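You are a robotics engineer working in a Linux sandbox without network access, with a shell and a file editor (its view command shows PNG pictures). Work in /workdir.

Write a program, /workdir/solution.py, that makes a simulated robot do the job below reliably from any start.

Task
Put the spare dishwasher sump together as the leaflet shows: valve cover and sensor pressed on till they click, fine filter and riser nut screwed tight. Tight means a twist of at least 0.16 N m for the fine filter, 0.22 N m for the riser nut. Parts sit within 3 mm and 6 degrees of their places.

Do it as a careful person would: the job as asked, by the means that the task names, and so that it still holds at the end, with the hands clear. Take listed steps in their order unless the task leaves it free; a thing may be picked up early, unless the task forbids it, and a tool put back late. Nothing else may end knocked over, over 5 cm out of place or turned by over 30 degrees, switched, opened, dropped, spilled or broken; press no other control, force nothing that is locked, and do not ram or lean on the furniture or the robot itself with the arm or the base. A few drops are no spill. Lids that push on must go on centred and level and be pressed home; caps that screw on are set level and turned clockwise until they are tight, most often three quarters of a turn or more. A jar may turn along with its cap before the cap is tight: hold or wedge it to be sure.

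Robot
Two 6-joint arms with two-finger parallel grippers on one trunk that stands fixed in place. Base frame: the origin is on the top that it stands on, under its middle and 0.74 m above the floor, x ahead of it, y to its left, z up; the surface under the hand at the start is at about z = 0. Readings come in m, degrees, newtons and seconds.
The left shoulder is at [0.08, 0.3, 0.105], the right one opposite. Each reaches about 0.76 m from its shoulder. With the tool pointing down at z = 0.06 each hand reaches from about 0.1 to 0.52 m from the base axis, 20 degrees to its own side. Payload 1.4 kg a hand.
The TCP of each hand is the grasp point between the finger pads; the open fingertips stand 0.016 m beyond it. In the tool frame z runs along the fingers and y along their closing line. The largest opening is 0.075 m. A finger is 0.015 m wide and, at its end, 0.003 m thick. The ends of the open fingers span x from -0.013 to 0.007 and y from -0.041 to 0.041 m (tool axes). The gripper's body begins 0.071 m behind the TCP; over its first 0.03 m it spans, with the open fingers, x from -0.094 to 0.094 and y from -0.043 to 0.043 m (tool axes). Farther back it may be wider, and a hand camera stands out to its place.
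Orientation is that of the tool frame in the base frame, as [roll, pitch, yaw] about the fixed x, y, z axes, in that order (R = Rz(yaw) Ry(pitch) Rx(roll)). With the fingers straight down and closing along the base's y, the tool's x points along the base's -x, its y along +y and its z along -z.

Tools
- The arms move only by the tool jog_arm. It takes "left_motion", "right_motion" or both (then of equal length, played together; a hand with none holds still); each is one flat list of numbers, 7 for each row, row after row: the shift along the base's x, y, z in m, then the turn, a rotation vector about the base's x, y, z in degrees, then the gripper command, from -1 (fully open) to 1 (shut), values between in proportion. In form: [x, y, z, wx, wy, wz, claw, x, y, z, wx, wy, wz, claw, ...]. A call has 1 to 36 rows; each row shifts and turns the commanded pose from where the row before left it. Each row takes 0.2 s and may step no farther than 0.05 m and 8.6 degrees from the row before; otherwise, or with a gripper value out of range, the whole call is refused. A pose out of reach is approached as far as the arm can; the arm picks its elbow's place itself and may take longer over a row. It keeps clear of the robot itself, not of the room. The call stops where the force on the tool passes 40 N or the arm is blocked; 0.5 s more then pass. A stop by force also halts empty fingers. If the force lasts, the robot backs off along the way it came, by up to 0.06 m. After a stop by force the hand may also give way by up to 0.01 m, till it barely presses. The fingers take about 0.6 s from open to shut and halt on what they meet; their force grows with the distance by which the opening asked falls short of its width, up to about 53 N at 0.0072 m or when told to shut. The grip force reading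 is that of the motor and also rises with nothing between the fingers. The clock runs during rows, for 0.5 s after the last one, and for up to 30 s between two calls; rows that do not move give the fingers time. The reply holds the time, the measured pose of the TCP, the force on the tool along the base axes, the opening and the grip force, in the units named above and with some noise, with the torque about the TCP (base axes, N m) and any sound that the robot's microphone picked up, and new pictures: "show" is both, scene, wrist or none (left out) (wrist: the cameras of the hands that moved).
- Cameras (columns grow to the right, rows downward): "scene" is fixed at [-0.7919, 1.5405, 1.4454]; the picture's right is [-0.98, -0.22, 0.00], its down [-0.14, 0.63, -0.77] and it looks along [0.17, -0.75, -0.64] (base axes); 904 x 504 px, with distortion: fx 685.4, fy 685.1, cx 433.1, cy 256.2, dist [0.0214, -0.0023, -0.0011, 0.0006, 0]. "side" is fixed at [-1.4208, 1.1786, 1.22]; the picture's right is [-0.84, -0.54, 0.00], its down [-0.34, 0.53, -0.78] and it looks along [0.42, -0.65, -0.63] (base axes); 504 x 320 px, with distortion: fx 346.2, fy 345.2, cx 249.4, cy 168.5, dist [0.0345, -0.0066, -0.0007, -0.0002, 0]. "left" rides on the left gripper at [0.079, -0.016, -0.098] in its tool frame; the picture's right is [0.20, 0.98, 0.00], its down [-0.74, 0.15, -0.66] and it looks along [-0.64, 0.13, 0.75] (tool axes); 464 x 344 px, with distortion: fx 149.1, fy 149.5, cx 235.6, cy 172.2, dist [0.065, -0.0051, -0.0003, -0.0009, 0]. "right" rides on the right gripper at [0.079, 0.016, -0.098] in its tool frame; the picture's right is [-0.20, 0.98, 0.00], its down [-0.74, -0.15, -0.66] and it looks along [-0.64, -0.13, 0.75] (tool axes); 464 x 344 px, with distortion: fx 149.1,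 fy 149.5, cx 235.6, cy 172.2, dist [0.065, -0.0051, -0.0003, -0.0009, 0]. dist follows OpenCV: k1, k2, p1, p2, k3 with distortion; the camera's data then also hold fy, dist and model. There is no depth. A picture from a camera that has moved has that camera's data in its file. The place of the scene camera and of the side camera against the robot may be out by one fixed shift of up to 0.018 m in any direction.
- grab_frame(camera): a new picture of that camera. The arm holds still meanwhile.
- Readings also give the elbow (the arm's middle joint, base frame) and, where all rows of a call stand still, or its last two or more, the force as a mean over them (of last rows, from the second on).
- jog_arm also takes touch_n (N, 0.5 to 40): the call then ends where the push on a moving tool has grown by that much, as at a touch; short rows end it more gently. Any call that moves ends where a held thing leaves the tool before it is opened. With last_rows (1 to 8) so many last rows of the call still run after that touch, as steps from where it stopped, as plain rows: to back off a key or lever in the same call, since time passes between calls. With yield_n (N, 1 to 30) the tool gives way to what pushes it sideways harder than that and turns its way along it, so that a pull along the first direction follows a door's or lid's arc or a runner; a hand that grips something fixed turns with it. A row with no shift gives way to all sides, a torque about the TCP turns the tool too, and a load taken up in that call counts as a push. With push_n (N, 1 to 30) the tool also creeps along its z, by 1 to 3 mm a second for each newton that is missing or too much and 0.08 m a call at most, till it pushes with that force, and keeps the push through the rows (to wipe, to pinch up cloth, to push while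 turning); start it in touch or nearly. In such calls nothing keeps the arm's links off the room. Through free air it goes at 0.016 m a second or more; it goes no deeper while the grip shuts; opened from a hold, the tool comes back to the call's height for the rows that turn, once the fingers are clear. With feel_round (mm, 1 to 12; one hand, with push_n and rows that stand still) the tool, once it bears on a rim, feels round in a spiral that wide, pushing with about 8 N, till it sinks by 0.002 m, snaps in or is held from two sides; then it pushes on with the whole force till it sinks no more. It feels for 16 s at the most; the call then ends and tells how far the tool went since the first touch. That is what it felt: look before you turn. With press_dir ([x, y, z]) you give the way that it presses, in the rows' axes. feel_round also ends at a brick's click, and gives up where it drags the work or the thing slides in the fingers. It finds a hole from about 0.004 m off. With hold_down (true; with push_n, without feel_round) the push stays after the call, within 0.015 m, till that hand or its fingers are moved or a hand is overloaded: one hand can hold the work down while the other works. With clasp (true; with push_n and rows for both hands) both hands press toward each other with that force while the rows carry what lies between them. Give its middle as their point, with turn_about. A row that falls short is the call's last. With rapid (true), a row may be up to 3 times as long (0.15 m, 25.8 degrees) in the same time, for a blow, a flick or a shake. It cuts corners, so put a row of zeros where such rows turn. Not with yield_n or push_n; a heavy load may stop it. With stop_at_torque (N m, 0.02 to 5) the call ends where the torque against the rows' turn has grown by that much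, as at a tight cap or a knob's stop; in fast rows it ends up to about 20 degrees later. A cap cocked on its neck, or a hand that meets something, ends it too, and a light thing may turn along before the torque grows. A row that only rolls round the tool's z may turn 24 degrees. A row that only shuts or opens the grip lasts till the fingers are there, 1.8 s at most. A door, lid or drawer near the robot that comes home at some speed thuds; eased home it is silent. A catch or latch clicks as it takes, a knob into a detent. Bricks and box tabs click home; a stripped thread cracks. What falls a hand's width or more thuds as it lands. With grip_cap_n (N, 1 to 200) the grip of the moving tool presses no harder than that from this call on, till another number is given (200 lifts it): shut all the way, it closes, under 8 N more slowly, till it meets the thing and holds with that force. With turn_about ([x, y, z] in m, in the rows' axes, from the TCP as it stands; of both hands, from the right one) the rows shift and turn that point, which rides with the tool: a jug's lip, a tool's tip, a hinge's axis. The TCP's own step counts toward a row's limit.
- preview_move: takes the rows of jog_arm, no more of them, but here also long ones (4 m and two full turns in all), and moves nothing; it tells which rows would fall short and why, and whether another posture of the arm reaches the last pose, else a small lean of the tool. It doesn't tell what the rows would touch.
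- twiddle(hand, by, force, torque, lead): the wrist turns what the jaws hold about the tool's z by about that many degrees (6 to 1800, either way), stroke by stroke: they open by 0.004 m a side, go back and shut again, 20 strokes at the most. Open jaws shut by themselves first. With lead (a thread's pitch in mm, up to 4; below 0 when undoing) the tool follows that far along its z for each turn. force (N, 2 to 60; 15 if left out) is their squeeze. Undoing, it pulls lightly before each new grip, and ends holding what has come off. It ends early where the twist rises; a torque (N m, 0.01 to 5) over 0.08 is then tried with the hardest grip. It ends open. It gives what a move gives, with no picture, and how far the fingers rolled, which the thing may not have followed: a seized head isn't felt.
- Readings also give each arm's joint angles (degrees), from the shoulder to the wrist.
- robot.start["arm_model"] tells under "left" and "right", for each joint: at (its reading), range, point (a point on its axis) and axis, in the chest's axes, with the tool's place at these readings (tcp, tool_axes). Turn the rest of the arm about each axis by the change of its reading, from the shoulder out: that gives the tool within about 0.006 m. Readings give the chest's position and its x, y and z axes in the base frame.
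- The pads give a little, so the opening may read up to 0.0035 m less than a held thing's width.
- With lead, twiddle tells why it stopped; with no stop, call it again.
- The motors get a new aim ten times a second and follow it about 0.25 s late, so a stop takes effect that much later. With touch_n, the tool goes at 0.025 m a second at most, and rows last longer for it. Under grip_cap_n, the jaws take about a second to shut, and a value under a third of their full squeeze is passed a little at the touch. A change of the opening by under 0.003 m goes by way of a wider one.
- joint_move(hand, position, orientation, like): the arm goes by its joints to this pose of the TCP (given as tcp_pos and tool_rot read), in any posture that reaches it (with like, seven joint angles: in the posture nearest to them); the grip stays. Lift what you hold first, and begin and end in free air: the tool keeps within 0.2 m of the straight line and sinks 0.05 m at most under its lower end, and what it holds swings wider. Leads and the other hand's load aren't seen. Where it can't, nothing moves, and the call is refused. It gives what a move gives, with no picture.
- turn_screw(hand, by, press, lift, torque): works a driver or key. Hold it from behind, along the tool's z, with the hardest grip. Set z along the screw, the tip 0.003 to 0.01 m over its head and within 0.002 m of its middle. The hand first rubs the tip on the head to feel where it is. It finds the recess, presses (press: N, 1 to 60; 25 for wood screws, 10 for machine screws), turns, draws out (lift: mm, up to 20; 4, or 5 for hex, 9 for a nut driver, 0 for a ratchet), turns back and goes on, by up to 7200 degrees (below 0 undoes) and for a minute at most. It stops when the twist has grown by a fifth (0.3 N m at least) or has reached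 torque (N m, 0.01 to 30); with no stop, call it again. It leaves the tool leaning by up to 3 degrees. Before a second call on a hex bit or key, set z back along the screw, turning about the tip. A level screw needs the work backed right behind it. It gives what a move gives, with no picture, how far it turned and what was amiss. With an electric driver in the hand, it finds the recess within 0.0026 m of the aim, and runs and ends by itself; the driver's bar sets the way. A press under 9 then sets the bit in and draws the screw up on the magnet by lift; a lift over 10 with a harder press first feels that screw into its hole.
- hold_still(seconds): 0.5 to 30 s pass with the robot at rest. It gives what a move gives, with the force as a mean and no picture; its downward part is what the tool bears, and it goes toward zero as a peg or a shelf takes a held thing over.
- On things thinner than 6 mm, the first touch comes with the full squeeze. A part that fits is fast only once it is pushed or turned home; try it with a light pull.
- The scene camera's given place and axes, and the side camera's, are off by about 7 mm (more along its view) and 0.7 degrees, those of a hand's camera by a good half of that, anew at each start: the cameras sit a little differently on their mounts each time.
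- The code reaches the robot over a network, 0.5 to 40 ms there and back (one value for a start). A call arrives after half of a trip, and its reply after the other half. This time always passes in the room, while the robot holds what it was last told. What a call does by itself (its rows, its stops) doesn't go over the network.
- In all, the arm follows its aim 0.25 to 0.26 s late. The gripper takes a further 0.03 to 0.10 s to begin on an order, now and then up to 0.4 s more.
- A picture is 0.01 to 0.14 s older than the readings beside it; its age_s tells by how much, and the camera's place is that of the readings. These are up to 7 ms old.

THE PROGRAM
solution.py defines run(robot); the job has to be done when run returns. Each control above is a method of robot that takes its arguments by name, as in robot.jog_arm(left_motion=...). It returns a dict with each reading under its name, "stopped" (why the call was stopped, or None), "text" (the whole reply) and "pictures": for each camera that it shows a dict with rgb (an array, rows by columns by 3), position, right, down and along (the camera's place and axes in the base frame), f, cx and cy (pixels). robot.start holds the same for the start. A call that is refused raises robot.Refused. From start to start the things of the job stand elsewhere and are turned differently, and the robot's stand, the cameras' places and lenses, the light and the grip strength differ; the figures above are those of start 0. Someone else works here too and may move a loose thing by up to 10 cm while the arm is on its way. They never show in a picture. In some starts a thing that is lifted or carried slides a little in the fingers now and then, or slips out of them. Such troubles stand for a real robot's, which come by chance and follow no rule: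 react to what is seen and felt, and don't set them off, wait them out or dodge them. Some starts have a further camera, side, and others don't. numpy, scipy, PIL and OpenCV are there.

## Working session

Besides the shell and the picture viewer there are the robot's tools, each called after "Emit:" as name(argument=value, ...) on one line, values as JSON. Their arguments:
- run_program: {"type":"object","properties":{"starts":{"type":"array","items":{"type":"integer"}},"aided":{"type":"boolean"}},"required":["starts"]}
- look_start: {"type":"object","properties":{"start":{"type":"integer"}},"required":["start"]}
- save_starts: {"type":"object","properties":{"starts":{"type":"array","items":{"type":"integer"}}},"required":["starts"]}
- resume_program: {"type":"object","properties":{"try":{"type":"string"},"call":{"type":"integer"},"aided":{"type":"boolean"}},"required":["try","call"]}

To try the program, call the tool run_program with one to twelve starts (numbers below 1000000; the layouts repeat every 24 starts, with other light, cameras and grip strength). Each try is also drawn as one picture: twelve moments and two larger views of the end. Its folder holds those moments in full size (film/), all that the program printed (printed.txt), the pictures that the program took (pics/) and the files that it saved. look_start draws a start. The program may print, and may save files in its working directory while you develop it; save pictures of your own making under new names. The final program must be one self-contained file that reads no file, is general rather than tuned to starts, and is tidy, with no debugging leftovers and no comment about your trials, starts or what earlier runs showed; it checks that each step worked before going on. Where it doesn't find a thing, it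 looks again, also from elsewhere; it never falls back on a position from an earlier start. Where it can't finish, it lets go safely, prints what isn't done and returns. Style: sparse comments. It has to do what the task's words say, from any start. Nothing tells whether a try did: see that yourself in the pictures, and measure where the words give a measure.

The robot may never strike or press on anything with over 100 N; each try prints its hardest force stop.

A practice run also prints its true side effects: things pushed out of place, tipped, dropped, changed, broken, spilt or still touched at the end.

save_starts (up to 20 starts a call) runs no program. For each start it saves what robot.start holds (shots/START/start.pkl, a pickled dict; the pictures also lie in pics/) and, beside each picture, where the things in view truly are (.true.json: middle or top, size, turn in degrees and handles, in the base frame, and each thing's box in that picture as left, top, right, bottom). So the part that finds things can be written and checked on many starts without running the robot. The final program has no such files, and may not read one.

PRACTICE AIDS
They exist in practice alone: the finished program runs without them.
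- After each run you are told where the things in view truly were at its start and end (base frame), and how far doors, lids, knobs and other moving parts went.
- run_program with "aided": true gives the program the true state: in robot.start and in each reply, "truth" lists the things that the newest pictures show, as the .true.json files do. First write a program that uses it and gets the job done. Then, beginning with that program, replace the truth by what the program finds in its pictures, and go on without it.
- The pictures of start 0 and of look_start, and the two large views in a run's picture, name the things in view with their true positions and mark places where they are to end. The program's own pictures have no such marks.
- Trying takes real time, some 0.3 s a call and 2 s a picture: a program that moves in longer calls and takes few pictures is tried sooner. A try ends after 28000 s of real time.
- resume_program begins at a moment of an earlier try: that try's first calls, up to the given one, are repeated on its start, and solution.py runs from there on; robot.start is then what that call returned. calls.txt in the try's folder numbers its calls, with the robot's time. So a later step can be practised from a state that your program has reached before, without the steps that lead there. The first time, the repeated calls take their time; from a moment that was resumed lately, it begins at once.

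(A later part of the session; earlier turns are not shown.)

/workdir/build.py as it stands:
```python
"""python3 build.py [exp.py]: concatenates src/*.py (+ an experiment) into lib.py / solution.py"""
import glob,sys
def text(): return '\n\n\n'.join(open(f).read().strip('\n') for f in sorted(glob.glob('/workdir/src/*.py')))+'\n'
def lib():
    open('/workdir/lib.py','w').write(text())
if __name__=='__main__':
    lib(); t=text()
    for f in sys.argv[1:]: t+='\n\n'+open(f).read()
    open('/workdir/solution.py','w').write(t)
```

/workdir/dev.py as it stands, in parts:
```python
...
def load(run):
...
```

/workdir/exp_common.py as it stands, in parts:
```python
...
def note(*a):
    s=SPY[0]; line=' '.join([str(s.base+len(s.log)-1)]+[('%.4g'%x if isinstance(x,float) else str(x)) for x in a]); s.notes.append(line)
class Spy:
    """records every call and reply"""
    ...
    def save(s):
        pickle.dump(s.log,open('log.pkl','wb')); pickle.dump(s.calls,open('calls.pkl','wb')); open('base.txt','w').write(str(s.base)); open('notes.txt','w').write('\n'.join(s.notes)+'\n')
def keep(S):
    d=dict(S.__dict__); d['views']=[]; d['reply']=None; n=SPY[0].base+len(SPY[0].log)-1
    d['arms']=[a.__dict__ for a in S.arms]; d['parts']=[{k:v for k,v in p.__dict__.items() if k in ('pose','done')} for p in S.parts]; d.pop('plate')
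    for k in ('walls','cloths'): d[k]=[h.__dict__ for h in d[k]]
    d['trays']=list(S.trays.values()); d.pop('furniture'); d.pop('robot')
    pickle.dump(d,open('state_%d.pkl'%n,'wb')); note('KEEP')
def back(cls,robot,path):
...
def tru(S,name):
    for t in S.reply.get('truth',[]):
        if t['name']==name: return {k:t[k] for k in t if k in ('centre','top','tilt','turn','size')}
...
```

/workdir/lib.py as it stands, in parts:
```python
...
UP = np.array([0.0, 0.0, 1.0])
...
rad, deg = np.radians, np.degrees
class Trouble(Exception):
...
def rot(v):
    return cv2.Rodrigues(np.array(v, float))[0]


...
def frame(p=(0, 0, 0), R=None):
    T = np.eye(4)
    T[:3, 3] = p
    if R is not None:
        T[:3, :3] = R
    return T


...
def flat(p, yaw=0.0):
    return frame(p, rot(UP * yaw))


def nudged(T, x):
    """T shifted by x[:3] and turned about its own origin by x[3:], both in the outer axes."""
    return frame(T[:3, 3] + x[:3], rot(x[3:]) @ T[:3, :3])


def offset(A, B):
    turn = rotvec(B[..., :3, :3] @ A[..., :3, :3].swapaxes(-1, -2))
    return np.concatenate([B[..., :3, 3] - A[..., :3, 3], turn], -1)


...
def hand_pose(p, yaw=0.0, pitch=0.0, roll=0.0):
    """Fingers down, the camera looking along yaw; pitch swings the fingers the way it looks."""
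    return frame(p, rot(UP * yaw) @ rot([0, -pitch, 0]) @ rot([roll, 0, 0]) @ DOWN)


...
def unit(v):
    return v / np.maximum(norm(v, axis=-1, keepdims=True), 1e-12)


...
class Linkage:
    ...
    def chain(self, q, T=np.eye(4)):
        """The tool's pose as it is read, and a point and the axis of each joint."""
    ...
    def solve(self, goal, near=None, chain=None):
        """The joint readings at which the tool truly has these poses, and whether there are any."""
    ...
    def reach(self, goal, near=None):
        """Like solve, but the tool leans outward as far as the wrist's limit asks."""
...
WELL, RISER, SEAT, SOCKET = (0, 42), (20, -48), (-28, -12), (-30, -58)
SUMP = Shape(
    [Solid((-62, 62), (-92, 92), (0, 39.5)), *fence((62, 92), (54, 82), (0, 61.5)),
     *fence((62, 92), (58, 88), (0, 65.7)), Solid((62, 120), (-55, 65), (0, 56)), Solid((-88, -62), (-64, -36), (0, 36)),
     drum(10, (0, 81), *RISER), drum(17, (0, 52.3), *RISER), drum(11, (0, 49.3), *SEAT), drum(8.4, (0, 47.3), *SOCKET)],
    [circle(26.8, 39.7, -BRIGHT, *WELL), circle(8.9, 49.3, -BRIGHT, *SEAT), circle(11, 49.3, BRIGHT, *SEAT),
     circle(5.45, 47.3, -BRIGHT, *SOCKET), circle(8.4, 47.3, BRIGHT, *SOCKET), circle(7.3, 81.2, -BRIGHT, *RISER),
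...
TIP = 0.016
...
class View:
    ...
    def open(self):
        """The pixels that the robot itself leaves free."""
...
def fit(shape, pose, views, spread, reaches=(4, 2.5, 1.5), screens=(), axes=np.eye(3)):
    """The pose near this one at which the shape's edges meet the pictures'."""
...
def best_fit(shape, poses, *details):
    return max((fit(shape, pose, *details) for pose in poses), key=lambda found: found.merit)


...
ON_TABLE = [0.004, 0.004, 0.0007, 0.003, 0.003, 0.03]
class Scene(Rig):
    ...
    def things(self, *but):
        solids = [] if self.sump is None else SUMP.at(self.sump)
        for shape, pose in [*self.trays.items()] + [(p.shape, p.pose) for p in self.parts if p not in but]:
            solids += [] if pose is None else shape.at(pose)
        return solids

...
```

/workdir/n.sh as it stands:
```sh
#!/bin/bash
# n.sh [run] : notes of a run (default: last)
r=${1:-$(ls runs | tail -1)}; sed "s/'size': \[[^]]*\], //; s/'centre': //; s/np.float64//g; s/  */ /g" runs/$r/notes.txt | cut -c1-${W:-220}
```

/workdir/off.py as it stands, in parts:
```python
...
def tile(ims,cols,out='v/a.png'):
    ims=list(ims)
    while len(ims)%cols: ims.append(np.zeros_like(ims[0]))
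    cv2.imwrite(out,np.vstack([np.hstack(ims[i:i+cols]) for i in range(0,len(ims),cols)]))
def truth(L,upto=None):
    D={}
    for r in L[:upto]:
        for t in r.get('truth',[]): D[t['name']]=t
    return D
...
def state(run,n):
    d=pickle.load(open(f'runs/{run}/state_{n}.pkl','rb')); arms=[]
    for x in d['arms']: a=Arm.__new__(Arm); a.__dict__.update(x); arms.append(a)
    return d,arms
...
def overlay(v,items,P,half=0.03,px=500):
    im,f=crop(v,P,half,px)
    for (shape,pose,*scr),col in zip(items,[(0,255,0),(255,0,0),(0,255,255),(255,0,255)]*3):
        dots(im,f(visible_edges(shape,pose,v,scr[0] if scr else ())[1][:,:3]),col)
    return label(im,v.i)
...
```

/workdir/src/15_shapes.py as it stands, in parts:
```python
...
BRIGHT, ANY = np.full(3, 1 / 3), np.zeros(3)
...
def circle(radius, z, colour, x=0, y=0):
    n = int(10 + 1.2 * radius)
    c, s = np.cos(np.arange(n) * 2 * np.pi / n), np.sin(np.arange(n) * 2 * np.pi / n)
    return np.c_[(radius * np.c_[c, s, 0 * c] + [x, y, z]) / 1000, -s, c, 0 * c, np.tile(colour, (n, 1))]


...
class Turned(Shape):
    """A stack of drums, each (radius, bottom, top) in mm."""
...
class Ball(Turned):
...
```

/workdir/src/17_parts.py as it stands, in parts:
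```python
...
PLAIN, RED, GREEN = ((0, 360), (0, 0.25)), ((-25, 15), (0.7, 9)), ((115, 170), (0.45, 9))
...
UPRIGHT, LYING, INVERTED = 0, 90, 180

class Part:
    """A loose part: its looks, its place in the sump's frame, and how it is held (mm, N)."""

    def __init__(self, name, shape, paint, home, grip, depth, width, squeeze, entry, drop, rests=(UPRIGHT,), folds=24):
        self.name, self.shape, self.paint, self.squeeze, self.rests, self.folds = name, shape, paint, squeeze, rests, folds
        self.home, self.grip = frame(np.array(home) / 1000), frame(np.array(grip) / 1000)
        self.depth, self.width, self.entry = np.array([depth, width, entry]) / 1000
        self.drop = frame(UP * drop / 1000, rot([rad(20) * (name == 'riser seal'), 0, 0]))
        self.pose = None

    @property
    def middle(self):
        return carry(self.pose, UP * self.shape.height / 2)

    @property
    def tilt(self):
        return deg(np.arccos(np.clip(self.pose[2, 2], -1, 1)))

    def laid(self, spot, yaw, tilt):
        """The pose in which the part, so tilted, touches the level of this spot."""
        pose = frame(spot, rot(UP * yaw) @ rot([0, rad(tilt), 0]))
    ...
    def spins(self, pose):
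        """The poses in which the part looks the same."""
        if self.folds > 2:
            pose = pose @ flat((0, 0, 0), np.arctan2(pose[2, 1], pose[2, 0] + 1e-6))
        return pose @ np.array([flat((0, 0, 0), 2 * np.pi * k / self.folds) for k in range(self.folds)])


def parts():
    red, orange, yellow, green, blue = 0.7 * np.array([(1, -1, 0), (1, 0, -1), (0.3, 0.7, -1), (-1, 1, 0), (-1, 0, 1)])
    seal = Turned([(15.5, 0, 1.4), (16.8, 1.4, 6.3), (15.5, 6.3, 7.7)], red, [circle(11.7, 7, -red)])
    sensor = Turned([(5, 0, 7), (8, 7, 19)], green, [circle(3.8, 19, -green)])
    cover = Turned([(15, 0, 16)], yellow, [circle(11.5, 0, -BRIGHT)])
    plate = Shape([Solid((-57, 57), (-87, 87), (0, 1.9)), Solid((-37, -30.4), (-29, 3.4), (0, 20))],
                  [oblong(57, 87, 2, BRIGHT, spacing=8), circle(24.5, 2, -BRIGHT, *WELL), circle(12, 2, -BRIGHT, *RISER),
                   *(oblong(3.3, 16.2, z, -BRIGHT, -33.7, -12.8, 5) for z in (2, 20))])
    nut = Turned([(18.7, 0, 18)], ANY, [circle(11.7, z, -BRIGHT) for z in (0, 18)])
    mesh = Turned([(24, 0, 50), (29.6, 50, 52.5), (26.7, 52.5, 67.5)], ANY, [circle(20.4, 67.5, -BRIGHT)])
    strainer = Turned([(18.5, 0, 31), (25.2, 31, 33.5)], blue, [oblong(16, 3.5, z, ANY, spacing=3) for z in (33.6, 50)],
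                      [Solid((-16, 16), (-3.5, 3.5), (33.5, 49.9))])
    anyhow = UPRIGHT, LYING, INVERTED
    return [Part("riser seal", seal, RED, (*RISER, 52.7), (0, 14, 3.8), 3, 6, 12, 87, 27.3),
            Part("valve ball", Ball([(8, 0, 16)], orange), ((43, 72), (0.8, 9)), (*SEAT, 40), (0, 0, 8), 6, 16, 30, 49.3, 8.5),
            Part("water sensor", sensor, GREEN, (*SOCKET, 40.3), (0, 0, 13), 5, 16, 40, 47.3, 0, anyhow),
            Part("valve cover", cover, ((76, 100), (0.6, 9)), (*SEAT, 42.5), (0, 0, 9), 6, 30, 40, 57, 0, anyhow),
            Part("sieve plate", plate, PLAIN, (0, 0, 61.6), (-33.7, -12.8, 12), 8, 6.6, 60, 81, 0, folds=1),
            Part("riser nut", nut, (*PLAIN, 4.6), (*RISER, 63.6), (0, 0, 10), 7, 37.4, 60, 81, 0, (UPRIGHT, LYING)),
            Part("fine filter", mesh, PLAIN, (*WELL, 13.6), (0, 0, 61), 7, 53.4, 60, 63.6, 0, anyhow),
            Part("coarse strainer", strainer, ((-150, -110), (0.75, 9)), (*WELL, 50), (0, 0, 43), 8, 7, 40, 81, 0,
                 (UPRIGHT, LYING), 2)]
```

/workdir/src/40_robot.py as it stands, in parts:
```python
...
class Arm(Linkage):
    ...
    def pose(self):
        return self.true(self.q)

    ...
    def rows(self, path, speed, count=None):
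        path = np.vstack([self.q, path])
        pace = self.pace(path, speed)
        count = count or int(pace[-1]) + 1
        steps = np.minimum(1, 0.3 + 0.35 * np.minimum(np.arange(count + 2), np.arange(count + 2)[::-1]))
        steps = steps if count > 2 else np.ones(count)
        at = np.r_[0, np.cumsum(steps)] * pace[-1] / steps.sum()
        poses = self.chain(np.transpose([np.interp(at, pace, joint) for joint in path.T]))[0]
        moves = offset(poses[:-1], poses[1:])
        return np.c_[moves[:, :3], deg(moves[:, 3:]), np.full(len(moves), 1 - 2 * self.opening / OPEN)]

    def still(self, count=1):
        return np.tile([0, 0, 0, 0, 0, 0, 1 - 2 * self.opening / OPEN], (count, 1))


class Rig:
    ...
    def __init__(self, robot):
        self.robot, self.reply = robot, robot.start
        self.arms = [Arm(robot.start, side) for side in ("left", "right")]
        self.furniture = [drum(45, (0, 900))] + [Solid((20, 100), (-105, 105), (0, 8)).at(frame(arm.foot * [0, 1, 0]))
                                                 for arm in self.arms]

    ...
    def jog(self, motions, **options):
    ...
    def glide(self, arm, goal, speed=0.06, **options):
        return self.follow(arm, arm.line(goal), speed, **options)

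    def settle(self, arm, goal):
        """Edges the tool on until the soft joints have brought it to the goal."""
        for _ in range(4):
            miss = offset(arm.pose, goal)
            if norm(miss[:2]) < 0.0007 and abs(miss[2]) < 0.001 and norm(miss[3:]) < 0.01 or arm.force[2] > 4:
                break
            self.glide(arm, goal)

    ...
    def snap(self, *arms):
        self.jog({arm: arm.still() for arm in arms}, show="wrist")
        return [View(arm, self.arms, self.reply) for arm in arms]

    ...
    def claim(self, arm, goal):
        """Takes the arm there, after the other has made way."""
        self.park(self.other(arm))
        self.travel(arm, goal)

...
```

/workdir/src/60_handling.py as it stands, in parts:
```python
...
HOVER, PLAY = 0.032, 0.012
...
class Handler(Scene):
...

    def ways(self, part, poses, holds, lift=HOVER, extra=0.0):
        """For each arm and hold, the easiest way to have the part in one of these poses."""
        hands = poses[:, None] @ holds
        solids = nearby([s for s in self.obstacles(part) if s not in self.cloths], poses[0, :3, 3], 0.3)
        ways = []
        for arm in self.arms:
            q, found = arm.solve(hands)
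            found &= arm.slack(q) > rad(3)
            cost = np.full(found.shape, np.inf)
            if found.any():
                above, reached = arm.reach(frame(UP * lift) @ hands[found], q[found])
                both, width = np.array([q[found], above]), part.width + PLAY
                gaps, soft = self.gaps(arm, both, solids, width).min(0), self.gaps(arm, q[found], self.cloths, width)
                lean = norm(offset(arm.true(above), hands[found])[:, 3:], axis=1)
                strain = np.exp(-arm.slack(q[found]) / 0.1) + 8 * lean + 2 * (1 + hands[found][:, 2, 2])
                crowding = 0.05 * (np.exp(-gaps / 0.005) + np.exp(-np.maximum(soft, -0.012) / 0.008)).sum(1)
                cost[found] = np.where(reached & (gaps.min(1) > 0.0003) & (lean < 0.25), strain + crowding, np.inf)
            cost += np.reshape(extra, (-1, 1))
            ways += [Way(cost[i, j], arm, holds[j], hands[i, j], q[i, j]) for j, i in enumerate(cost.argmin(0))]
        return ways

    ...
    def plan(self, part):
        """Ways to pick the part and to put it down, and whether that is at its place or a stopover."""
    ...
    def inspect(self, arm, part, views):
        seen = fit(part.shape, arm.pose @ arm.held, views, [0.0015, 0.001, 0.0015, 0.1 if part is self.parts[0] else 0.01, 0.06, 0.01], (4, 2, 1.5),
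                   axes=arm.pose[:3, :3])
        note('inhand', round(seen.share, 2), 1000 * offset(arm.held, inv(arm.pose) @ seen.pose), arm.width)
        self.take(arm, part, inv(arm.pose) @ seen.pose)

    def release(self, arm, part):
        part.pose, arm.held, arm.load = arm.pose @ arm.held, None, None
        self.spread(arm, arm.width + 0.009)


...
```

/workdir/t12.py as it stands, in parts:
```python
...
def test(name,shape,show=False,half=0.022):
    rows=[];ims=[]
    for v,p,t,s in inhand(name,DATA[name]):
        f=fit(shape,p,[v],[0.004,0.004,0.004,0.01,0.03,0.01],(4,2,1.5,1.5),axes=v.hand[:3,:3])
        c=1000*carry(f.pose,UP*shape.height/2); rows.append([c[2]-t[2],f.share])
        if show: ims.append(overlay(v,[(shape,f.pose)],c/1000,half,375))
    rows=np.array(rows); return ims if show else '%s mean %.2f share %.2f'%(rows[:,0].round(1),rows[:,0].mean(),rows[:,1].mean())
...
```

```bash
cd /workdir
sed -i 's/n = int(10 + 1.2 \* radius)/n = int(18 + 1.2 * radius)/' src/15_shapes.py && python3 - <<'E'
from t12 import *
red, orange, yellow, green, blue = 0.7 * np.array([(1, -1, 0), (1, 0, -1), (0.3, 0.7, -1), (-1, 1, 0), (-1, 0, 1)])
for r,c,h,b in [(15,1,16,0),(15,1,16.4,0),(15,1,16.4,0.5),(14.9,1,16,0),(15,0.7,16,0)]:
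    print('cover',r,c,h,b,test('valve cover',Turned(([(r-b,0,b)] if b else [])+[(r,b,h-c),(r-c,h-c,h)],yellow)))
for r,c,h,p,d in [(8,1,19,5,3.8),(8,1.2,19,4.6,3.8),(8,1.2,19,4.6,4),(8,1.5,19,4.5,4),(8,1.5,18.5,4.5,4)]:
    print('sensor',r,c,h,p,d,test('water sensor',Turned([(p,0,7),(r,7,h-c),(r-c,h-c,h)],green,[circle(d,h,-green)])))
for r,c,h,i in [(18.7,0.7,18,11.7),(18.4,0.7,18,11.5),(18.4,0.5,18,11.5),(18.6,1,18,11.5),(18.4,0.7,18,11.2)]:
    print('nut',r,c,h,i,test('riser nut',Turned([(r-c,0,c),(r,c,h-c),(r-c,h-c,h)],ANY,[circle(i,z,-BRIGHT) for z in (0,h)])))
for r in (8,7.9): print('ball',r,test('valve ball',Ball([(r,0,2*r)],orange)))
E
```

```text
cover 15 1 16 0 [-0.9  0.1 -0.3 -0.4 -1.   0.1 -0.3 -0.1] mean -0.36 share 0.93
cover 15 1 16.4 0 [-1.5 -0.5 -0.8 -1.  -1.6 -0.6 -0.9 -0.8] mean -0.96 share 0.93
cover 15 1 16.4 0.5 [-0.5  0.6  0.1 -0.1 -0.7  0.5  0.1  0.2] mean 0.01 share 0.95
cover 14.9 1 16 0 [-0.6  0.8  0.3  0.1 -0.5  0.7  0.3  0.4] mean 0.20 share 0.93
cover 15 0.7 16 0 [-1.5 -0.5 -1.  -1.2 -1.6 -0.6 -0.9 -0.9] mean -1.02 share 0.94
sensor 8 1 19 5 3.8 [-2.4 -1.9 -1.7 -1.3 -1.3 -2.7 -1.8 -2.5] mean -1.96 share 0.99
sensor 8 1.2 19 4.6 3.8 [-1.1 -0.5 -0.7 -0.2 -0.  -1.1 -0.3 -1.1] mean -0.63 share 0.99
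sensor 8 1.2 19 4.6 4 [-1.6 -1.1 -1.3 -0.7 -0.4 -1.7 -0.8 -1.4] mean -1.12 share 0.99
sensor 8 1.5 19 4.5 4 [-0.8 -0.3 -0.2  0.1  0.5 -0.2  0.6 -0.3] mean -0.07 share 0.97
sensor 8 1.5 18.5 4.5 4 [0.4 0.7 0.6 1.  1.7 0.6 1.7 0.8] mean 0.92 share 0.97
nut 18.7 0.7 18 11.7 [-1.2 -1.2  0.9 -1.7] mean -0.82 share 0.77
nut 18.4 0.7 18 11.5 [ 0.2  0.3  2.  -0.3] mean 0.55 share 0.75
nut 18.4 0.5 18 11.5 [ 0.  -0.1  0.9 -0.3] mean 0.14 share 0.77
nut 18.6 1 18 11.5 [-0.1 -0.3  1.  -0.4] mean 0.04 share 0.78
nut 18.4 0.7 18 11.2 [ 0.   0.3  1.8 -0.1] mean 0.50 share 0.76
ball 8 [ 0.5 -2.7 -2.7 -3.2  0.4 -2.7 -2.7 -2.8] mean -1.99 share 0.93
ball 7.9 [ 1.1 -2.  -2.  -2.2  1.1 -1.9 -1.9 -2.2] mean -1.25 share 0.94
```

```bash
cd /workdir && python3 - <<'E'
def sub(f,*pairs):
    s=open(f).read()
    for a,b in zip(pairs[::2],pairs[1::2]):
        assert a in s,(f,a); s=s.replace(a,b)
    open(f,'w').write(s)
open('ed.py','w').write('''def sub(f,*pairs):
    f='/workdir/src/'+f if '/' not in f else f; s=open(f).read()
    for a,b in zip(pairs[::2],pairs[1::2]):
        assert s.count(a)==1,(f,a,s.count(a)); s=s.replace(a,b)
    open(f,'w').write(s)
''')
s=open('src/17_parts.py').read()
i=s.index('class Part:'); j=s.index('    @property\n    def middle')
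s=s[:i]+'''class Part:
    """A loose part: its looks, its place in the sump's frame, and how it is held and put in (mm, N, N m)."""

    def __init__(self, name, shape, paint, home, grip, depth, width, entry, rims=(), squeeze=60, rests=(UPRIGHT,),
                 folds=24, drop=0, lean=0, clicks=False, torque=0):
        self.name, self.shape, self.paint, self.squeeze, self.rests, self.folds = name, shape, paint, squeeze, rests, folds
        self.home, self.grip = frame(np.array(home) / 1000), frame(np.array(grip) / 1000)
        self.depth, self.width, self.entry = np.array([depth, width, entry]) / 1000
        self.rims, self.drop = np.array(rims) / 1000, frame(UP * drop / 1000, rot([rad(lean), 0, 0]))
        self.clicks, self.torque = clicks, torque
        self.pose, self.done = None, False

'''+s[j:]
i=s.index('    sensor = Turned'); j=s.index('    plate = Shape')
s=s[:i]+'''    sensor = Turned([(4.6, 0, 7), (8, 7, 17.6), (6.6, 17.6, 19)], green, [circle(3.9, 19, -green)])
    cover = Turned([(14.9, 0, 15), (14, 15, 16)], yellow, [circle(11.5, 0, -BRIGHT)])
'''+s[j:]
s=s.replace("nut = Turned([(18.7, 0, 18)], ANY, [circle(11.7, z, -BRIGHT) for z in (0, 18)])","nut = Turned([(17.6, 0, 1), (18.6, 1, 17), (17.6, 17, 18)], ANY, [circle(11.5, z, -BRIGHT) for z in (0, 18)])")
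i=s.index('    return [Part("riser seal"')
s=s[:i]+'''    return [Part("riser seal", seal, RED, (*RISER, 52.7), (0, 14, 3.8), 3, 6, 87, squeeze=12, drop=27.3, lean=20),
            Part("valve ball", Ball([(7.8, 0, 15.6)], orange), ((43, 72), (0.8, 9)), (*SEAT, 40.2), (0, 0, 7.8), 6, 16, 50,
                 squeeze=30, drop=8.5),
            Part("water sensor", sensor, GREEN, (*SOCKET, 41.3), (0, 0, 13), 5, 16, 47.5, [47.5], 40, anyhow, clicks=True),
            Part("valve cover", cover, ((76, 100), (0.6, 9)), (*SEAT, 42.8), (0, 0, 9), 6, 30, 57, [50.2], 40, anyhow,
                 clicks=True),
            Part("sieve plate", plate, PLAIN, (0, 0, 61.6), (-33.7, -12.8, 12), 8, 9, 81, [81, 65.8], folds=1),
            Part("riser nut", nut, (*PLAIN, 4.6), (*RISER, 63.6), (0, 0, 10), 7, 37.4, 81, [81], rests=(UPRIGHT, LYING),
                 drop=10, torque=0.22),
            Part("fine filter", mesh, PLAIN, (*WELL, 13.6), (0, 0, 61), 7, 53.4, 63.6, [63.6, 39.7], rests=anyhow,
                 drop=8, torque=0.16),
            Part("coarse strainer", strainer, ((-150, -110), (0.75, 9)), (*WELL, 50), (0, 0, 43), 8, 7, 81, [81], 40,
                 (UPRIGHT, LYING), 2)]
'''
open('src/17_parts.py','w').write(s)
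sub('src/40_robot.py','''        poses = self.chain(np.transpose([np.interp(at, pace, joint) for joint in path.T]))[0]
        moves = offset(poses[:-1], poses[1:])
        return np.c_''','''        return self.steps(np.transpose([np.interp(at, pace, joint) for joint in path.T]))

    def steps(self, path):
        """One row from each of these postures to the next."""
        poses = self.chain(path)[0]
        moves = offset(poses[:-1], poses[1:])
        return np.c_''',
'''            for arm in self.arms:
                arm.note(self.reply)
''','''            self.heard += self.reply.get("heard") or ""
            for arm in self.arms:
                arm.note(self.reply)
''','self.robot, self.reply = robot, robot.start','self.robot, self.reply, self.heard = robot, robot.start, ""',
'''    def settle(self''','''    def wiggle(self, arm, offsets, **options):
        """Takes the tool through these offsets from where it is, a row each."""
        poses = np.array([arm.pose] + [nudged(arm.pose, x) for x in offsets])
        return self.jog({arm: arm.steps(arm.solve(poses, arm.q)[0])}, **options)

    def settle(self''')
sub('src/60_handling.py','def ways(self, part, poses, holds, lift=HOVER, extra=0.0):','def ways(self, part, poses, holds, lift=HOVER, extra=0.0, width=None):',
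'both, width = np.array([q[found], above]), part.width + PLAY','both, width = np.array([q[found], above]), width or part.width + PLAY',
'[0.0015, 0.001, 0.0015, 0.1 if part is self.parts[0] else 0.01, 0.06, 0.01]','[0.0015, 0.001, 0.001, 0.1 if part is self.parts[0] else 0.01, 0.06, 0.01]')
E
cat > src/70_job.py <<'E'
class Job(Handler):
    """Puts the parts in their places and makes them fast."""

    def sight(self, arm, part):
        """Looks at the part in the hand or in its place, and tells where the sump is as this hand sees it."""
        views = self.snap(arm)
        screens = [solid for p in self.parts if p.pose is not None for solid in p.shape.at(p.pose)]
        if arm.held is not None:
            self.inspect(arm, part, views)
            screens += part.shape.at(arm.pose @ arm.held)
        seen = fit(SUMP, self.sump, views, ON_TABLE, (4, 2, 1.5), screens)
        note('sump', round(seen.share, 2), 1000 * offset(self.sump, seen.pose), tru(self, part.name))
        if seen.share < 0.3:
            raise Trouble("the sump is not where it was")
        if arm.held is None:
            self.place(part, views, seen.pose)
        return seen.pose

    def place(self, part, views, sump):
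        """Sets how high and how level the part sits at its place."""
        home = part.spins(sump @ part.home)[0] if part.folds > 2 else sump @ part.home
        starts = [frame(UP * z) @ home for z in np.arange(0, part.entry - part.home[2, 3] + 0.002, 0.003)[:12]]
        seen = best_fit(part.shape, starts, views, [0.0007, 0.0007, 0.002, 0.1, 0.1, 0.02], (4, 2, 1.5), self.things(part))
        note('place', part.name, round(seen.share, 2), 1000 * offset(home, seen.pose))
        if seen.share < 0.45:
            raise Trouble(f"the {part.name} is not at its place")
        part.pose = self.sump @ inv(sump) @ seen.pose

    def peck(self, arm, rim):
        """Dips the held part at this pose on a rim, and round it, till it goes in."""
        hand = rim @ inv(arm.held)
        self.glide(arm, frame(UP * 0.004) @ hand)
        self.settle(arm, frame(UP * 0.004) @ hand)
        depth = offset(arm.pose, hand)[2] - 0.005
        moves = np.outer([0.4 * depth, 0.75 * depth, depth], np.eye(6)[2])
        for k in range(1, 50):
            self.wiggle(arm, moves)
            miss = offset(arm.pose @ arm.held, rim)
            note('peck', k, 1000 * miss, arm.force)
            if miss[2] > 0.0025:
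                return
            aside = 0.7 * miss * [1, 1, 0, 1, 1, 1]
            aside[:2] += 0.7 * 0.0003 * np.sqrt(k) * np.array([np.cos(2.4 * k), np.sin(2.4 * k)])
            moves = aside + np.outer([0.006, 0.01, 0.01, 0.006, 0.003, 0], np.eye(6)[2])
        raise Trouble("a part does not go in")

    def put_in(self, part, way):
        arm, goal = way.arm, inv(self.sump) @ way.hand @ inv(way.hold)

        def at(height, sump):
            return sump @ frame(UP * (height - goal[2, 3])) @ goal

        self.claim(arm, arm.reach(at(part.entry + 0.008, self.sump) @ inv(arm.held), way.q)[0])
        sump = self.sight(arm, part)
        for rim in part.rims:
            self.peck(arm, at(rim, sump))
            if rim is not None: self.sight(arm, part)
        hand = sump @ goal @ inv(arm.held)
        if part is self.parts[0]:
            # hooks the ring's low side over the riser and draws it across
            across = unit(hand[:3, 1] * [1, 1, 0])
            self.settle(arm, frame(UP * 0.01 - across * 0.0015) @ hand)
            self.glide(arm, frame(-UP * 0.0015 - across * 0.0015) @ hand)
            self.glide(arm, frame(-UP * 0.001 + across * 0.003) @ hand)
        elif not part.clicks and part is not self.plate:
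            if not len(part.rims):
                self.settle(arm, frame(UP * 0.005) @ hand)
            stop = self.glide(arm, frame(-UP * 0.001) @ hand, touch_n=7)
            note('in', stop and stop[:50], 1000 * offset(hand, arm.pose), arm.force)
        self.release(arm, part)
        self.rise(arm, 0.03)
        self.sight(arm, part)
        return arm

    def press(self, part, force):
        """Presses the part home with the fingertips."""
        ring = part is self.parts[0]
        homes, width = part.spins(self.sump @ part.home), 0.024 if ring else part.width / 3
        tips, rise = hand_pose(UP * (part.shape.height + TIP)), part.pose[2, 3] - homes[0, 2, 3] + 0.008 + 0.005 * ring
        askew = 20 * ring * np.abs(homes[:, :3, 0] @ part.pose[:3, 2])
        way = min(self.ways(part, homes, tips[None], rise, askew, width), key=lambda way: way.cost)
        arm, above = way.arm, frame(UP * rise) @ way.hand
        if way.cost == np.inf:
            raise Trouble(f"no hand can press the {part.name}")
        arm.opening = width
        self.claim(arm, arm.reach(above, way.q)[0])
        self.settle(arm, above)
        self.glide(arm, way.hand, 0.03, touch_n=7)
        if force:
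            self.jog({arm: arm.still(5)}, push_n=force)
        note('press', 1000 * offset(way.hand, arm.pose), arm.force, self.heard)
        self.glide(arm, frame(UP * 0.025) @ above)
        self.sight(arm, part)

    def arc(self, part):
        """The arm, and the longest clockwise row of postures, that can turn the part in its place."""
        holds = np.array([flat((0, 0, 0), -yaw) for yaw in rad(np.arange(0, 360, 10))]) @ part.holds([0])[0]
        ways, runs = self.ways(part, (self.sump @ part.home)[None], holds), []
        for ring in (ways[:len(holds)], ways[len(holds):]):
            for first in range(len(ring)):
                run = []
                for way in (ring + ring)[first:first + 13]:
                    if way.cost > 3 or run and np.abs(way.q - run[-1].q).max() > 0.6:
                        break
                    run.append(way)
                runs.append(run)
        return max(runs, key=lambda run: len(run) - sum(way.cost for way in run) / 4)
E
cat > exp10.py <<'E'
def fetch(S,part):
    for k in range(4):
        pick,put,final=S.plan(part); arm=pick.arm
        if S.pick(part,pick):
            S.inspect(arm,part,S.snap(arm))
            if final: keep(S); return put
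            S.claim(arm,arm.reach(frame(UP*HOVER)@put.hand,put.q)[0]); S.inspect(arm,part,S.snap(arm)); hand=put.hand@inv(put.hold)@inv(arm.held)
            stop=S.glide(arm,frame(-UP*0.002)@hand,touch_n=7); note('setdown',stop,1000*offset(hand,arm.pose)); S.release(arm,part); S.rise(arm,HOVER); S.snap(arm); note(tru(S,part.name),1000*part.middle)
def run(robot):
    robot=Spy(robot); S=back(Job,robot,'/workdir/runs/009_start24/state_48.pkl'); seal,ball,sensor,cover,plate,nut,mesh,strainer=S.parts; S.heard=''
    try:
        for part in S.parts[:6]:
            S.put_in(part,fetch(S,part)); keep(S)
            if part is seal: S.press(part,0)
            if part.clicks: S.press(part,12)
        note([round(w.cost,2) for w in S.arc(nut)])
    except Exception: print(traceback.format_exc())
    finally: robot.save()
E
python3 build.py exp_common.py exp10.py
```

```text
(no output)
```

Emit:
resume_program(try="009_start24", call=48, aided=true)

```text
start 24: the program ran to its end; ended at 358 s after 180 calls; force stops 0; side effects: smp sieve is still touched; picture: runs/019_start24/film.png
truly, at the start (base frame, m): spare sump unit middle [0.319, 0.159, 0.041], turned -91.0 degrees; riser seal middle [0.207, 0.387, 0.016], turned -81.0 degrees; sieve plate middle [0.227, 0.458, 0.025], turned 161.0 degrees; coarse strainer middle [0.376, -0.162, 0.029], turned 140.0 degrees; valve cover middle [0.31, -0.104, 0.012], turned 136.0 degrees; water sensor middle [0.107, -0.017, 0.01], turned -61.0 degrees; fine filter middle [0.303, -0.259, 0.034], turned -104.0 degrees; riser nut middle [0.281, -0.165, 0.013], turned 38.0 degrees; red tea towel middle [0.35, -0.327, 0.02], its own corners [[0.226, -0.326, 0.001], [0.316, -0.373, 0.001], [0.474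, -0.258, 0.001], [0.396, -0.364, 0.02]], 19% lying open; blue parts tray middle [0.284, 0.399, 0.008], turned -81.0 degrees; beige parts tray middle [0.309, -0.091, 0.007], turned -88.0 degrees; sump leaflet middle [0.61, 0.17, 0.133], turned -91.0 degrees; linen box middle [0.311, 0.156, -0.137], turned 0.0 degrees; green glass cloth middle [0.303, 0.647, 0.022], its own corners [[0.358, 0.699, 0.007], [0.318, 0.6, 0.001], [0.367, 0.617, 0.032], [0.238, 0.773, 0.001]], 25% lying open; new impeller middle [0.361, 0.316, -0.3], turned -90.0 degrees; axle cap middle [0.351, -0.222, -0.301], turned -90.0 degrees
truly, at the end (base frame, m): spare sump unit middle [0.319, 0.159, 0.041], turned -91.0 degrees; riser seal middle [0.32, 0.111, 0.057], turned 42.0 degrees; sieve plate middle [0.301, 0.159, 0.076], turned -92.0 degrees; coarse strainer middle [0.376, -0.162, 0.029], turned 140.0 degrees; valve cover middle [0.273, 0.148, 0.051], turned 75.0 degrees; fine filter middle [0.303, -0.259, 0.034], turned -104.0 degrees; riser nut middle [0.281, -0.165, 0.013], turned 38.0 degrees; red tea towel middle [0.35, -0.327, 0.02], its own corners [[0.226, -0.326, 0.001], [0.316, -0.373, 0.001], [0.474, -0.258, 0.001], [0.396, -0.364, 0.02]], 19% lying open; linen box middle [0.311, 0.156, -0.137], turned 0.0 degrees; beige parts tray middle [0.309, -0.091, 0.007], turned -88.0 degrees; blue parts tray middle [0.284, 0.398, 0.008], turned -81.0 degrees; sump leaflet middle [0.61, 0.17, 0.133], turned -91.0 degrees; drain pump motor middle [0.361, 0.156, -0.271], turned -90.0 degrees; spare spray arm middle [0.181, 0.156, -0.286], turned -90.0 degrees; new impeller middle [0.361, 0.316, -0.3], turned -90.0 degrees; scrap tray middle [0.361, -0.004, -0.306], turned -90.0 degrees
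Traceback (most recent call last):
  File "solution.py", line 1458, in run
    S.put_in(part,fetch(S,part)); keep(S)
    ~~~~~~~~^^^^^^^^^^^^^^^^^^^^
  File "solution.py", line 1353, in put_in
    self.peck(arm, at(rim, sump))
    ~~~~~~~~~^^^^^^^^^^^^^^^^^^^^
  File "solution.py", line 1342, in peck
    raise Trouble("a part does not go in")
<run_path>.Trouble: a part does not go in
```

```bash
cd /workdir && ./n.sh | grep -v "down\|grip\|KEEP" | cut -c1-130
```

```text
50 hover riser seal 0.88 [-0.1 -0.1 0.1 0.1 0.1 -0. ]
57 inhand 0.87 [-1.3 0.8 -1. 54.9 6.4 -0. ] 0.0072
60 inhand 0.83 [ 0.7 -0. -0.7 -18. 17.7 0. ] 0.007
60 sump 0.93 [-0.6 -0.2 -0.1 1.7 -0.6 -3. ] {[0.32, 0.114, 0.103], 'tilt': 21}
69 sump 0.98 [ 0.1 0.8 -0.1 1.8 0.7 0.7] {[0.32, 0.111, 0.078], 'tilt': 14}
69 place riser seal 0.99 [ 0.2 -0.2 20.8 4.4 -191.6 0.1]
74 press [-0.6 -0.2 1.6 -1.5 -1.1 -4.9] [ 2. -1.5 0. ] 
76 sump 0.98 [-0. -0.4 -0.1 -0.6 1.8 -1.2] {[0.32, 0.111, 0.057], 'tilt': 0}
76 place riser seal 0.82 [ -0.2 0.6 7. -203.6 -8.1 -0. ]
78 hover valve ball 1 [ 0.2 -0.5 0. 0. 0. -0. ]
87 inhand 0.85 [-0.1 0.4 -0.2 0.3 0.4 -0.1] 0.0144
89 inhand 0.92 [-0.2 0.1 0.3 0.1 4.2 -0. ] 0.0144
89 sump 0.98 [-0.4 0.2 0.3 -0.3 0.6 2.3] {[0.273, 0.147, 0.07], 'tilt': 4}
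94 in None [ 1. -1.1 1.6 -5.4 -9. -1.6] [-0.3 0.1 0.2]
97 sump 0.98 [-0.3 0.1 0.2 -0. 1.2 1.1] {[0.273, 0.148, 0.048], 'tilt': 4}
97 place valve ball 1 [ -0.3 -0.2 1.9 33.3 -50. -0. ]
99 hover water sensor 0.95 [-0.6 -0.6 -0.1 0.1 0. -0. ]
105 inhand 1 [-0.9 0. -0.4 -0.8 -9.8 -0. ] 0.0146
107 inhand 0.95 [ 0.1 0.1 -0.2 -1.5 3.5 -0. ] 0.0146
107 sump 0.96 [ 0.2 0.2 -0.1 0.3 -0.6 1.8] {[0.269, 0.099, 0.071], 'tilt': 1}
112 peck 1 [-0.5 0.2 2.5 3.7 5.8 0.9] [-0.1 -0.5 0.1]
113 inhand 0.98 [ 0.1 0. -0.2 -1.9 -4.5 -0. ] 0.0146
113 sump 0.99 [-0.2 -0.3 0.1 0.8 0.2 -1. ] {[0.27, 0.102, 0.054], 'tilt': 0}
116 sump 0.94 [-0.8 -0.5 0. 1. 0.2 -1.9] {[0.27, 0.102, 0.052], 'tilt': 0}
116 place water sensor 0.87 [ 0.5 0.2 0.8 3.4 10.8 -0. ]
120 press [ 0.6 -0.3 -2. -13.1 -2.2 7.2] [ 1.3 -0.2 10.8] snap
122 sump 0.95 [-0.6 -0.8 0.2 -0.6 0.5 -0.7] {[0.27, 0.102, 0.051], 'tilt': 0}
122 place water sensor 0.93 [ 0.2 0.5 -1.3 -6. 9.3 0. ]
124 hover valve cover 0.87 [-0.6 -0.3 -0.1 0. 0.1 0. ]
137 inhand 0.77 [-1.3 0. -0.9 -0.3 17.1 0. ] 0.0284
139 inhand 1 [ 0.4 0.1 -1.4 0.2 -45.5 0. ] 0.0284
139 sump 0.96 [ 0.2 0.6 0.2 -0.3 0.2 -0.5] {[0.271, 0.148, 0.077], 'tilt': 1}
144 peck 1 [-0.3 0.4 3. 6.3 -0.5 -0.3] [-1.7 0.7 0.4]
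145 inhand 1 [ -0. -0. -0.1 0.4 -14.6 0. ] 0.0284
145 sump 0.98 [-0.1 0.5 0.3 -0.6 1.4 2.7] {[0.273, 0.148, 0.056], 'tilt': 1}
148 sump 0.97 [-0.4 0.6 0.3 0.1 2.5 0.8] {[0.273, 0.148, 0.053], 'tilt': 0}
148 place valve cover 0.93 [ 0.3 -0.1 1.4 13.6 1.5 -0. ]
155 press [ 0.4 -1.1 -0.9 -11.1 -9.2 -3.3] [1.2 0.5 9.7] snapsnap
157 sump 0.96 [-0.2 0.1 0.2 -0.7 0.3 -0.6] {[0.273, 0.148, 0.051], 'tilt': 0}
157 place valve cover 0.9 [ 0.3 0.4 -0.4 -11.8 8.9 0. ]
159 hover sieve plate 0.74 [ 0.2 2.5 0.3 -0.4 -0.3 6.4]
169 inhand 0.61 [ 1. 0.2 -0. 0.4 -1.3 0.4] 0.0094
172 inhand 0.64 [-0. -0.7 -0.8 5.3 18.4 -9.8] 0.0094
172 sump 0.67 [ 0.6 -0.5 0.3 1.5 -0.3 -4.7] {[0.303, 0.161, 0.102], 'tilt': 1}
176 peck 1 [-0.8 0.9 0.5 4.6 4. 6.5] [ 0.1 -1.1 2.9]
177 peck 2 [ 0.4 -1.3 2.8 0.9 0.7 -2.4] [-0.5 -0.1 0. ]
178 inhand 0.7 [-0. 0. -0. -0.1 7.9 -4.4] 0.0094
178 sump 0.62 [ 1.1 0.4 -0. -0.6 -0.5 2.4] {[0.301, 0.16, 0.088], 'tilt': 1}
180 peck 1 [-1.1 -1.1 -0.3 -4.4 13.2 -4.9] [-0.6 -0.7 2.2]
181 peck 2 [-1.1 -0.8 -0.1 -1.2 7.9 0.3] [ 0.1 -1. 2. ]
182 peck 3 [-0.4 -0.8 0.5 -1.3 6.2 0.3] [-0.3 1.3 1.7]
183 peck 4 [-0.7 -0.8 0.9 -6.7 3.1 0.2] [-0.3 -1.9 2.7]
184 peck 5 [-0.2 -0.8 0.9 -3.3 2.8 -1.5] [ 1. -1.2 3.1]
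185 peck 6 [ 0.9 0.3 0.9 6.8 -4.8 -1.4] [-0.1 0.3 2.3]
186 peck 7 [-1.1 -0.9 0.3 0.1 -0.8 -3.2] [ 1. -2.6 2.9]
187 peck 8 [ 0.6 -0.2 0.7 -3.5 -0.6 3.7] [-0.3 -0.4 3.1]
188 peck 9 [ 1.3 1.2 -0.1 1.2 -7.8 7.2] [ 0.3 -0.2 5.4]
189 peck 10 [ 0.6 0.1 0.2 3.2 -6.3 -3.2] [-0.5 -1.3 5. ]
190 peck 11 [ 1. 0.9 1.1 1.4 -4.6 -1.5] [ 0.8 -1.5 5.4]
191 peck 12 [ 0.3 -0.3 0.9 1.5 -4.5 -3.2] [-0.6 -1.8 4.3]
192 peck 13 [ 0.8 0.3 0.8 3.4 -1.2 -1.4] [ 0.9 -0.6 4.5]
193 peck 14 [-1.3 -0.8 0.4 -6.4 8.3 2. ] [ 0.1 -1.4 3.1]
194 peck 15 [-1.3 -0.9 0.4 -2.9 8.1 2. ] [-0.5 -2.7 2.4]
195 peck 16 [-0.8 -0.6 0.4 -1.6 1.1 0.2] [ 0. -0.8 2. ]
196 peck 17 [-0.8 -0.5 0.6 -1.6 1. 0.2] [ 0.7 -0.8 2.9]
197 peck 18 [-0. 0.5 0.7 -1.7 1. 2. ] [0.1 0.6 1.8]
198 peck 19 [-0.8 -0.6 0.8 -1.5 2.7 -1.5] [ 0.5 -1.5 1.6]
199 peck 20 [ 0.8 0.7 -0.4 3.1 -6.3 2. ] [ 1.8 -0.7 4.1]
200 peck 21 [ 1.5 0.3 2. 3.3 -3. -3.2] [ 0.9 -0.9 1.3]
201 peck 22 [-1.1 -1.1 0.9 -1.4 4.4 -3.2] [-0.7 -1.4 2.3]
202 peck 23 [-0.6 -0.9 1.2 -1.3 6.3 2. ] [ 0.9 -1.1 2.1]
203 peck 24 [ 1.1 0.9 -0.5 3.4 -1.2 0.3] [-0.1 -1.4 3.7]
204 peck 25 [-0.8 -0.3 0.5 1.8 -0.8 2. ] [-0.6 -1.4 1.8]
205 peck 26 [-0.3 0.3 0.8 0.1 0.9 2. ] [ 0.3 -1.1 2.5]
206 peck 27 [ 0.4 0.6 0. 1.3 -7.8 2. ] [ 0. -1.3 6. ]
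207 peck 28 [-0.6 -0.4 0.8 0.2 0.9 0.3] [-0.6 -0.3 1.6]
208 peck 29 [-0.5 -0. 0.8 0.2 2.6 0.3] [0.1 0. 1.2]
209 peck 30 [-0.7 -0.6 1. 2. 2.5 -1.4] [ 0.2 -1.3 3. ]
210 peck 31 [ 1.4 0.2 0. 3.4 -1.2 -1.4] [0.7 0. 4.5]
211 peck 32 [-0.6 0.2 0.5 -3.5 -0.7 -3.3] [ 0.9 -0.7 3.2]
212 peck 33 [ 0.2 0.3 0.4 -2.1 -6. -1.6] [ 0.2 -1.1 4.7]
213 peck 34 [ 0.5 0.3 -0.3 1.6 -2.6 5.5] [ 0. -1. 4.5]
214 peck 35 [-1.3 -0.8 0.7 -1.3 6.1 -3.2] [ 0.6 -2. 3.4]
215 peck 36 [ 1.2 0. -0.3 3.4 -1.1 0.3] [ 1.7 -0.7 4.9]
216 peck 37 [-0.8 -0.3 0.4 -3.3 2.8 -1.5] [0.2 0.2 2. ]
217 peck 38 [-1. -0.3 1.1 -1.5 2.7 -1.5] [ 0.5 -0.5 3.4]
218 peck 39 [ 1.4 0.4 -0.5 8.9 1.9 2.2] [ 0.2 -1.1 2.7]
219 peck 40 [ 0.3 0.1 -0.2 -2.3 -9.3 0.1] [ 0.8 -0.8 3.8]
220 peck 41 [-0.8 -0.6 1.3 -1.5 2.8 0.2] [ 0. -2.5 4.5]
221 peck 42 [ 0.7 0.1 0.7 -1.6 2.7 2. ] [ 0.5 -0.1 1.8]
222 peck 43 [-0.3 0.4 -0.1 -1.8 -0.7 2. ] [ 0.1 -0.7 4.7]
223 peck 44 [ 0.7 -0.1 -0.4 5.5 3.9 0.4] [ 0. -1.3 3.2]
224 peck 45 [-0.8 -0.8 0.7 -3.2 2.8 -1.5] [-1.9 1. 0.3]
225 peck 46 [-1.2 -0.5 0.3 -1.7 -0.7 -1.5] [-0.4 -1.1 1.8]
226 peck 47 [ 0.8 -0.1 0.9 -3.7 -2.5 -3.3] [ 0.3 -2. 3.3]
227 peck 48 [ 0.4 0.5 -0.1 1.2 -9.5 3.7] [ 1. -0.8 4.9]
228 peck 49 [ 0.8 0.5 -0.5 1.5 -4.4 2. ] [ 1.6 -1. 5.7]
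```

```bash
cd /workdir
python3 - <<'E'
from off import *
L=pickle.load(open('runs/019_start24/log.pkl','rb'))
for i in (159,172,178,228): print(i,[t for t in L[i-48]['truth'] if t['name']=='sieve plate'],L[i-48]['left_tcp_pos'])
print([(t['name'],t['size'],t['foot_top_z']) for t in L[0]['truth'] if 'foot_top_z' in t][:12])
d,arms=state('019_start24',169); P=parts(); print(state('009_start24',48)[0]['parts'][4]['pose'][:3,3])
ims=[]
for v in views('019_start24',arms,[172,178]):
    p=v.hand@v.arm.held; ims.append(overlay(v,[(P[4].shape,p),(SUMP,d['sump'],P[4].shape.at(p))],p[:3,3],0.11,700))
tile(ims,2)
E
```

```text
159 [{'name': 'sieve plate', 'centre': [0.228, 0.461, 0.025], 'size': [0.174, 0.114, 0.02], 'yaw': 162.0, 'tilt': 2, 'foot_top_z': [0.012, 0.037]}] [0.2264, 0.4894, 0.0722]
172 [{'name': 'sieve plate', 'centre': [0.303, 0.161, 0.102], 'size': [0.174, 0.114, 0.02], 'yaw': -91.0, 'tilt': 1, 'foot_top_z': [0.091, 0.113]}] [0.2731, 0.1501, 0.1163]
178 [{'name': 'sieve plate', 'centre': [0.301, 0.16, 0.088], 'size': [0.174, 0.114, 0.02], 'yaw': -92.0, 'tilt': 1, 'foot_top_z': [0.075, 0.1]}] [0.2718, 0.1495, 0.1009]
228 [{'name': 'sieve plate', 'centre': [0.301, 0.159, 0.076], 'size': [0.174, 0.114, 0.02], 'yaw': -92.0, 'tilt': 0, 'foot_top_z': [0.065, 0.087]}] [0.2713, 0.1481, 0.0891]
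[('spare sump unit', [0.19, 0.204, 0.081], [0.0, 0.081]), ('riser seal', [0.034, 0.034, 0.009], [0.012, 0.021]), ('sieve plate', [0.174, 0.114, 0.02], [0.013, 0.038]), ('coarse strainer', [0.05, 0.05, 0.05], [0.004, 0.054]), ('valve cover', [0.03, 0.03, 0.016], [0.004, 0.021]), ('water sensor', [0.016, 0.016, 0.019], [0.0, 0.019]), ('fine filter', [0.059, 0.059, 0.068], [0.0, 0.068]), ('riser nut', [0.038, 0.038, 0.018], [0.004, 0.022]), ('blue parts tray', [0.2, 0.22, 0.016], [0.0, 0.016]), ('beige parts tray', [0.2, 0.22, 0.014], [0.0, 0.014]), ('linen box', [0.288, 0.392, 0.073], [-0.174, -0.101]), ('hub nut', [0.042, 0.042, 0.017], [-0.309, -0.292])]
[0.2341 0.4543 0.0151]
```

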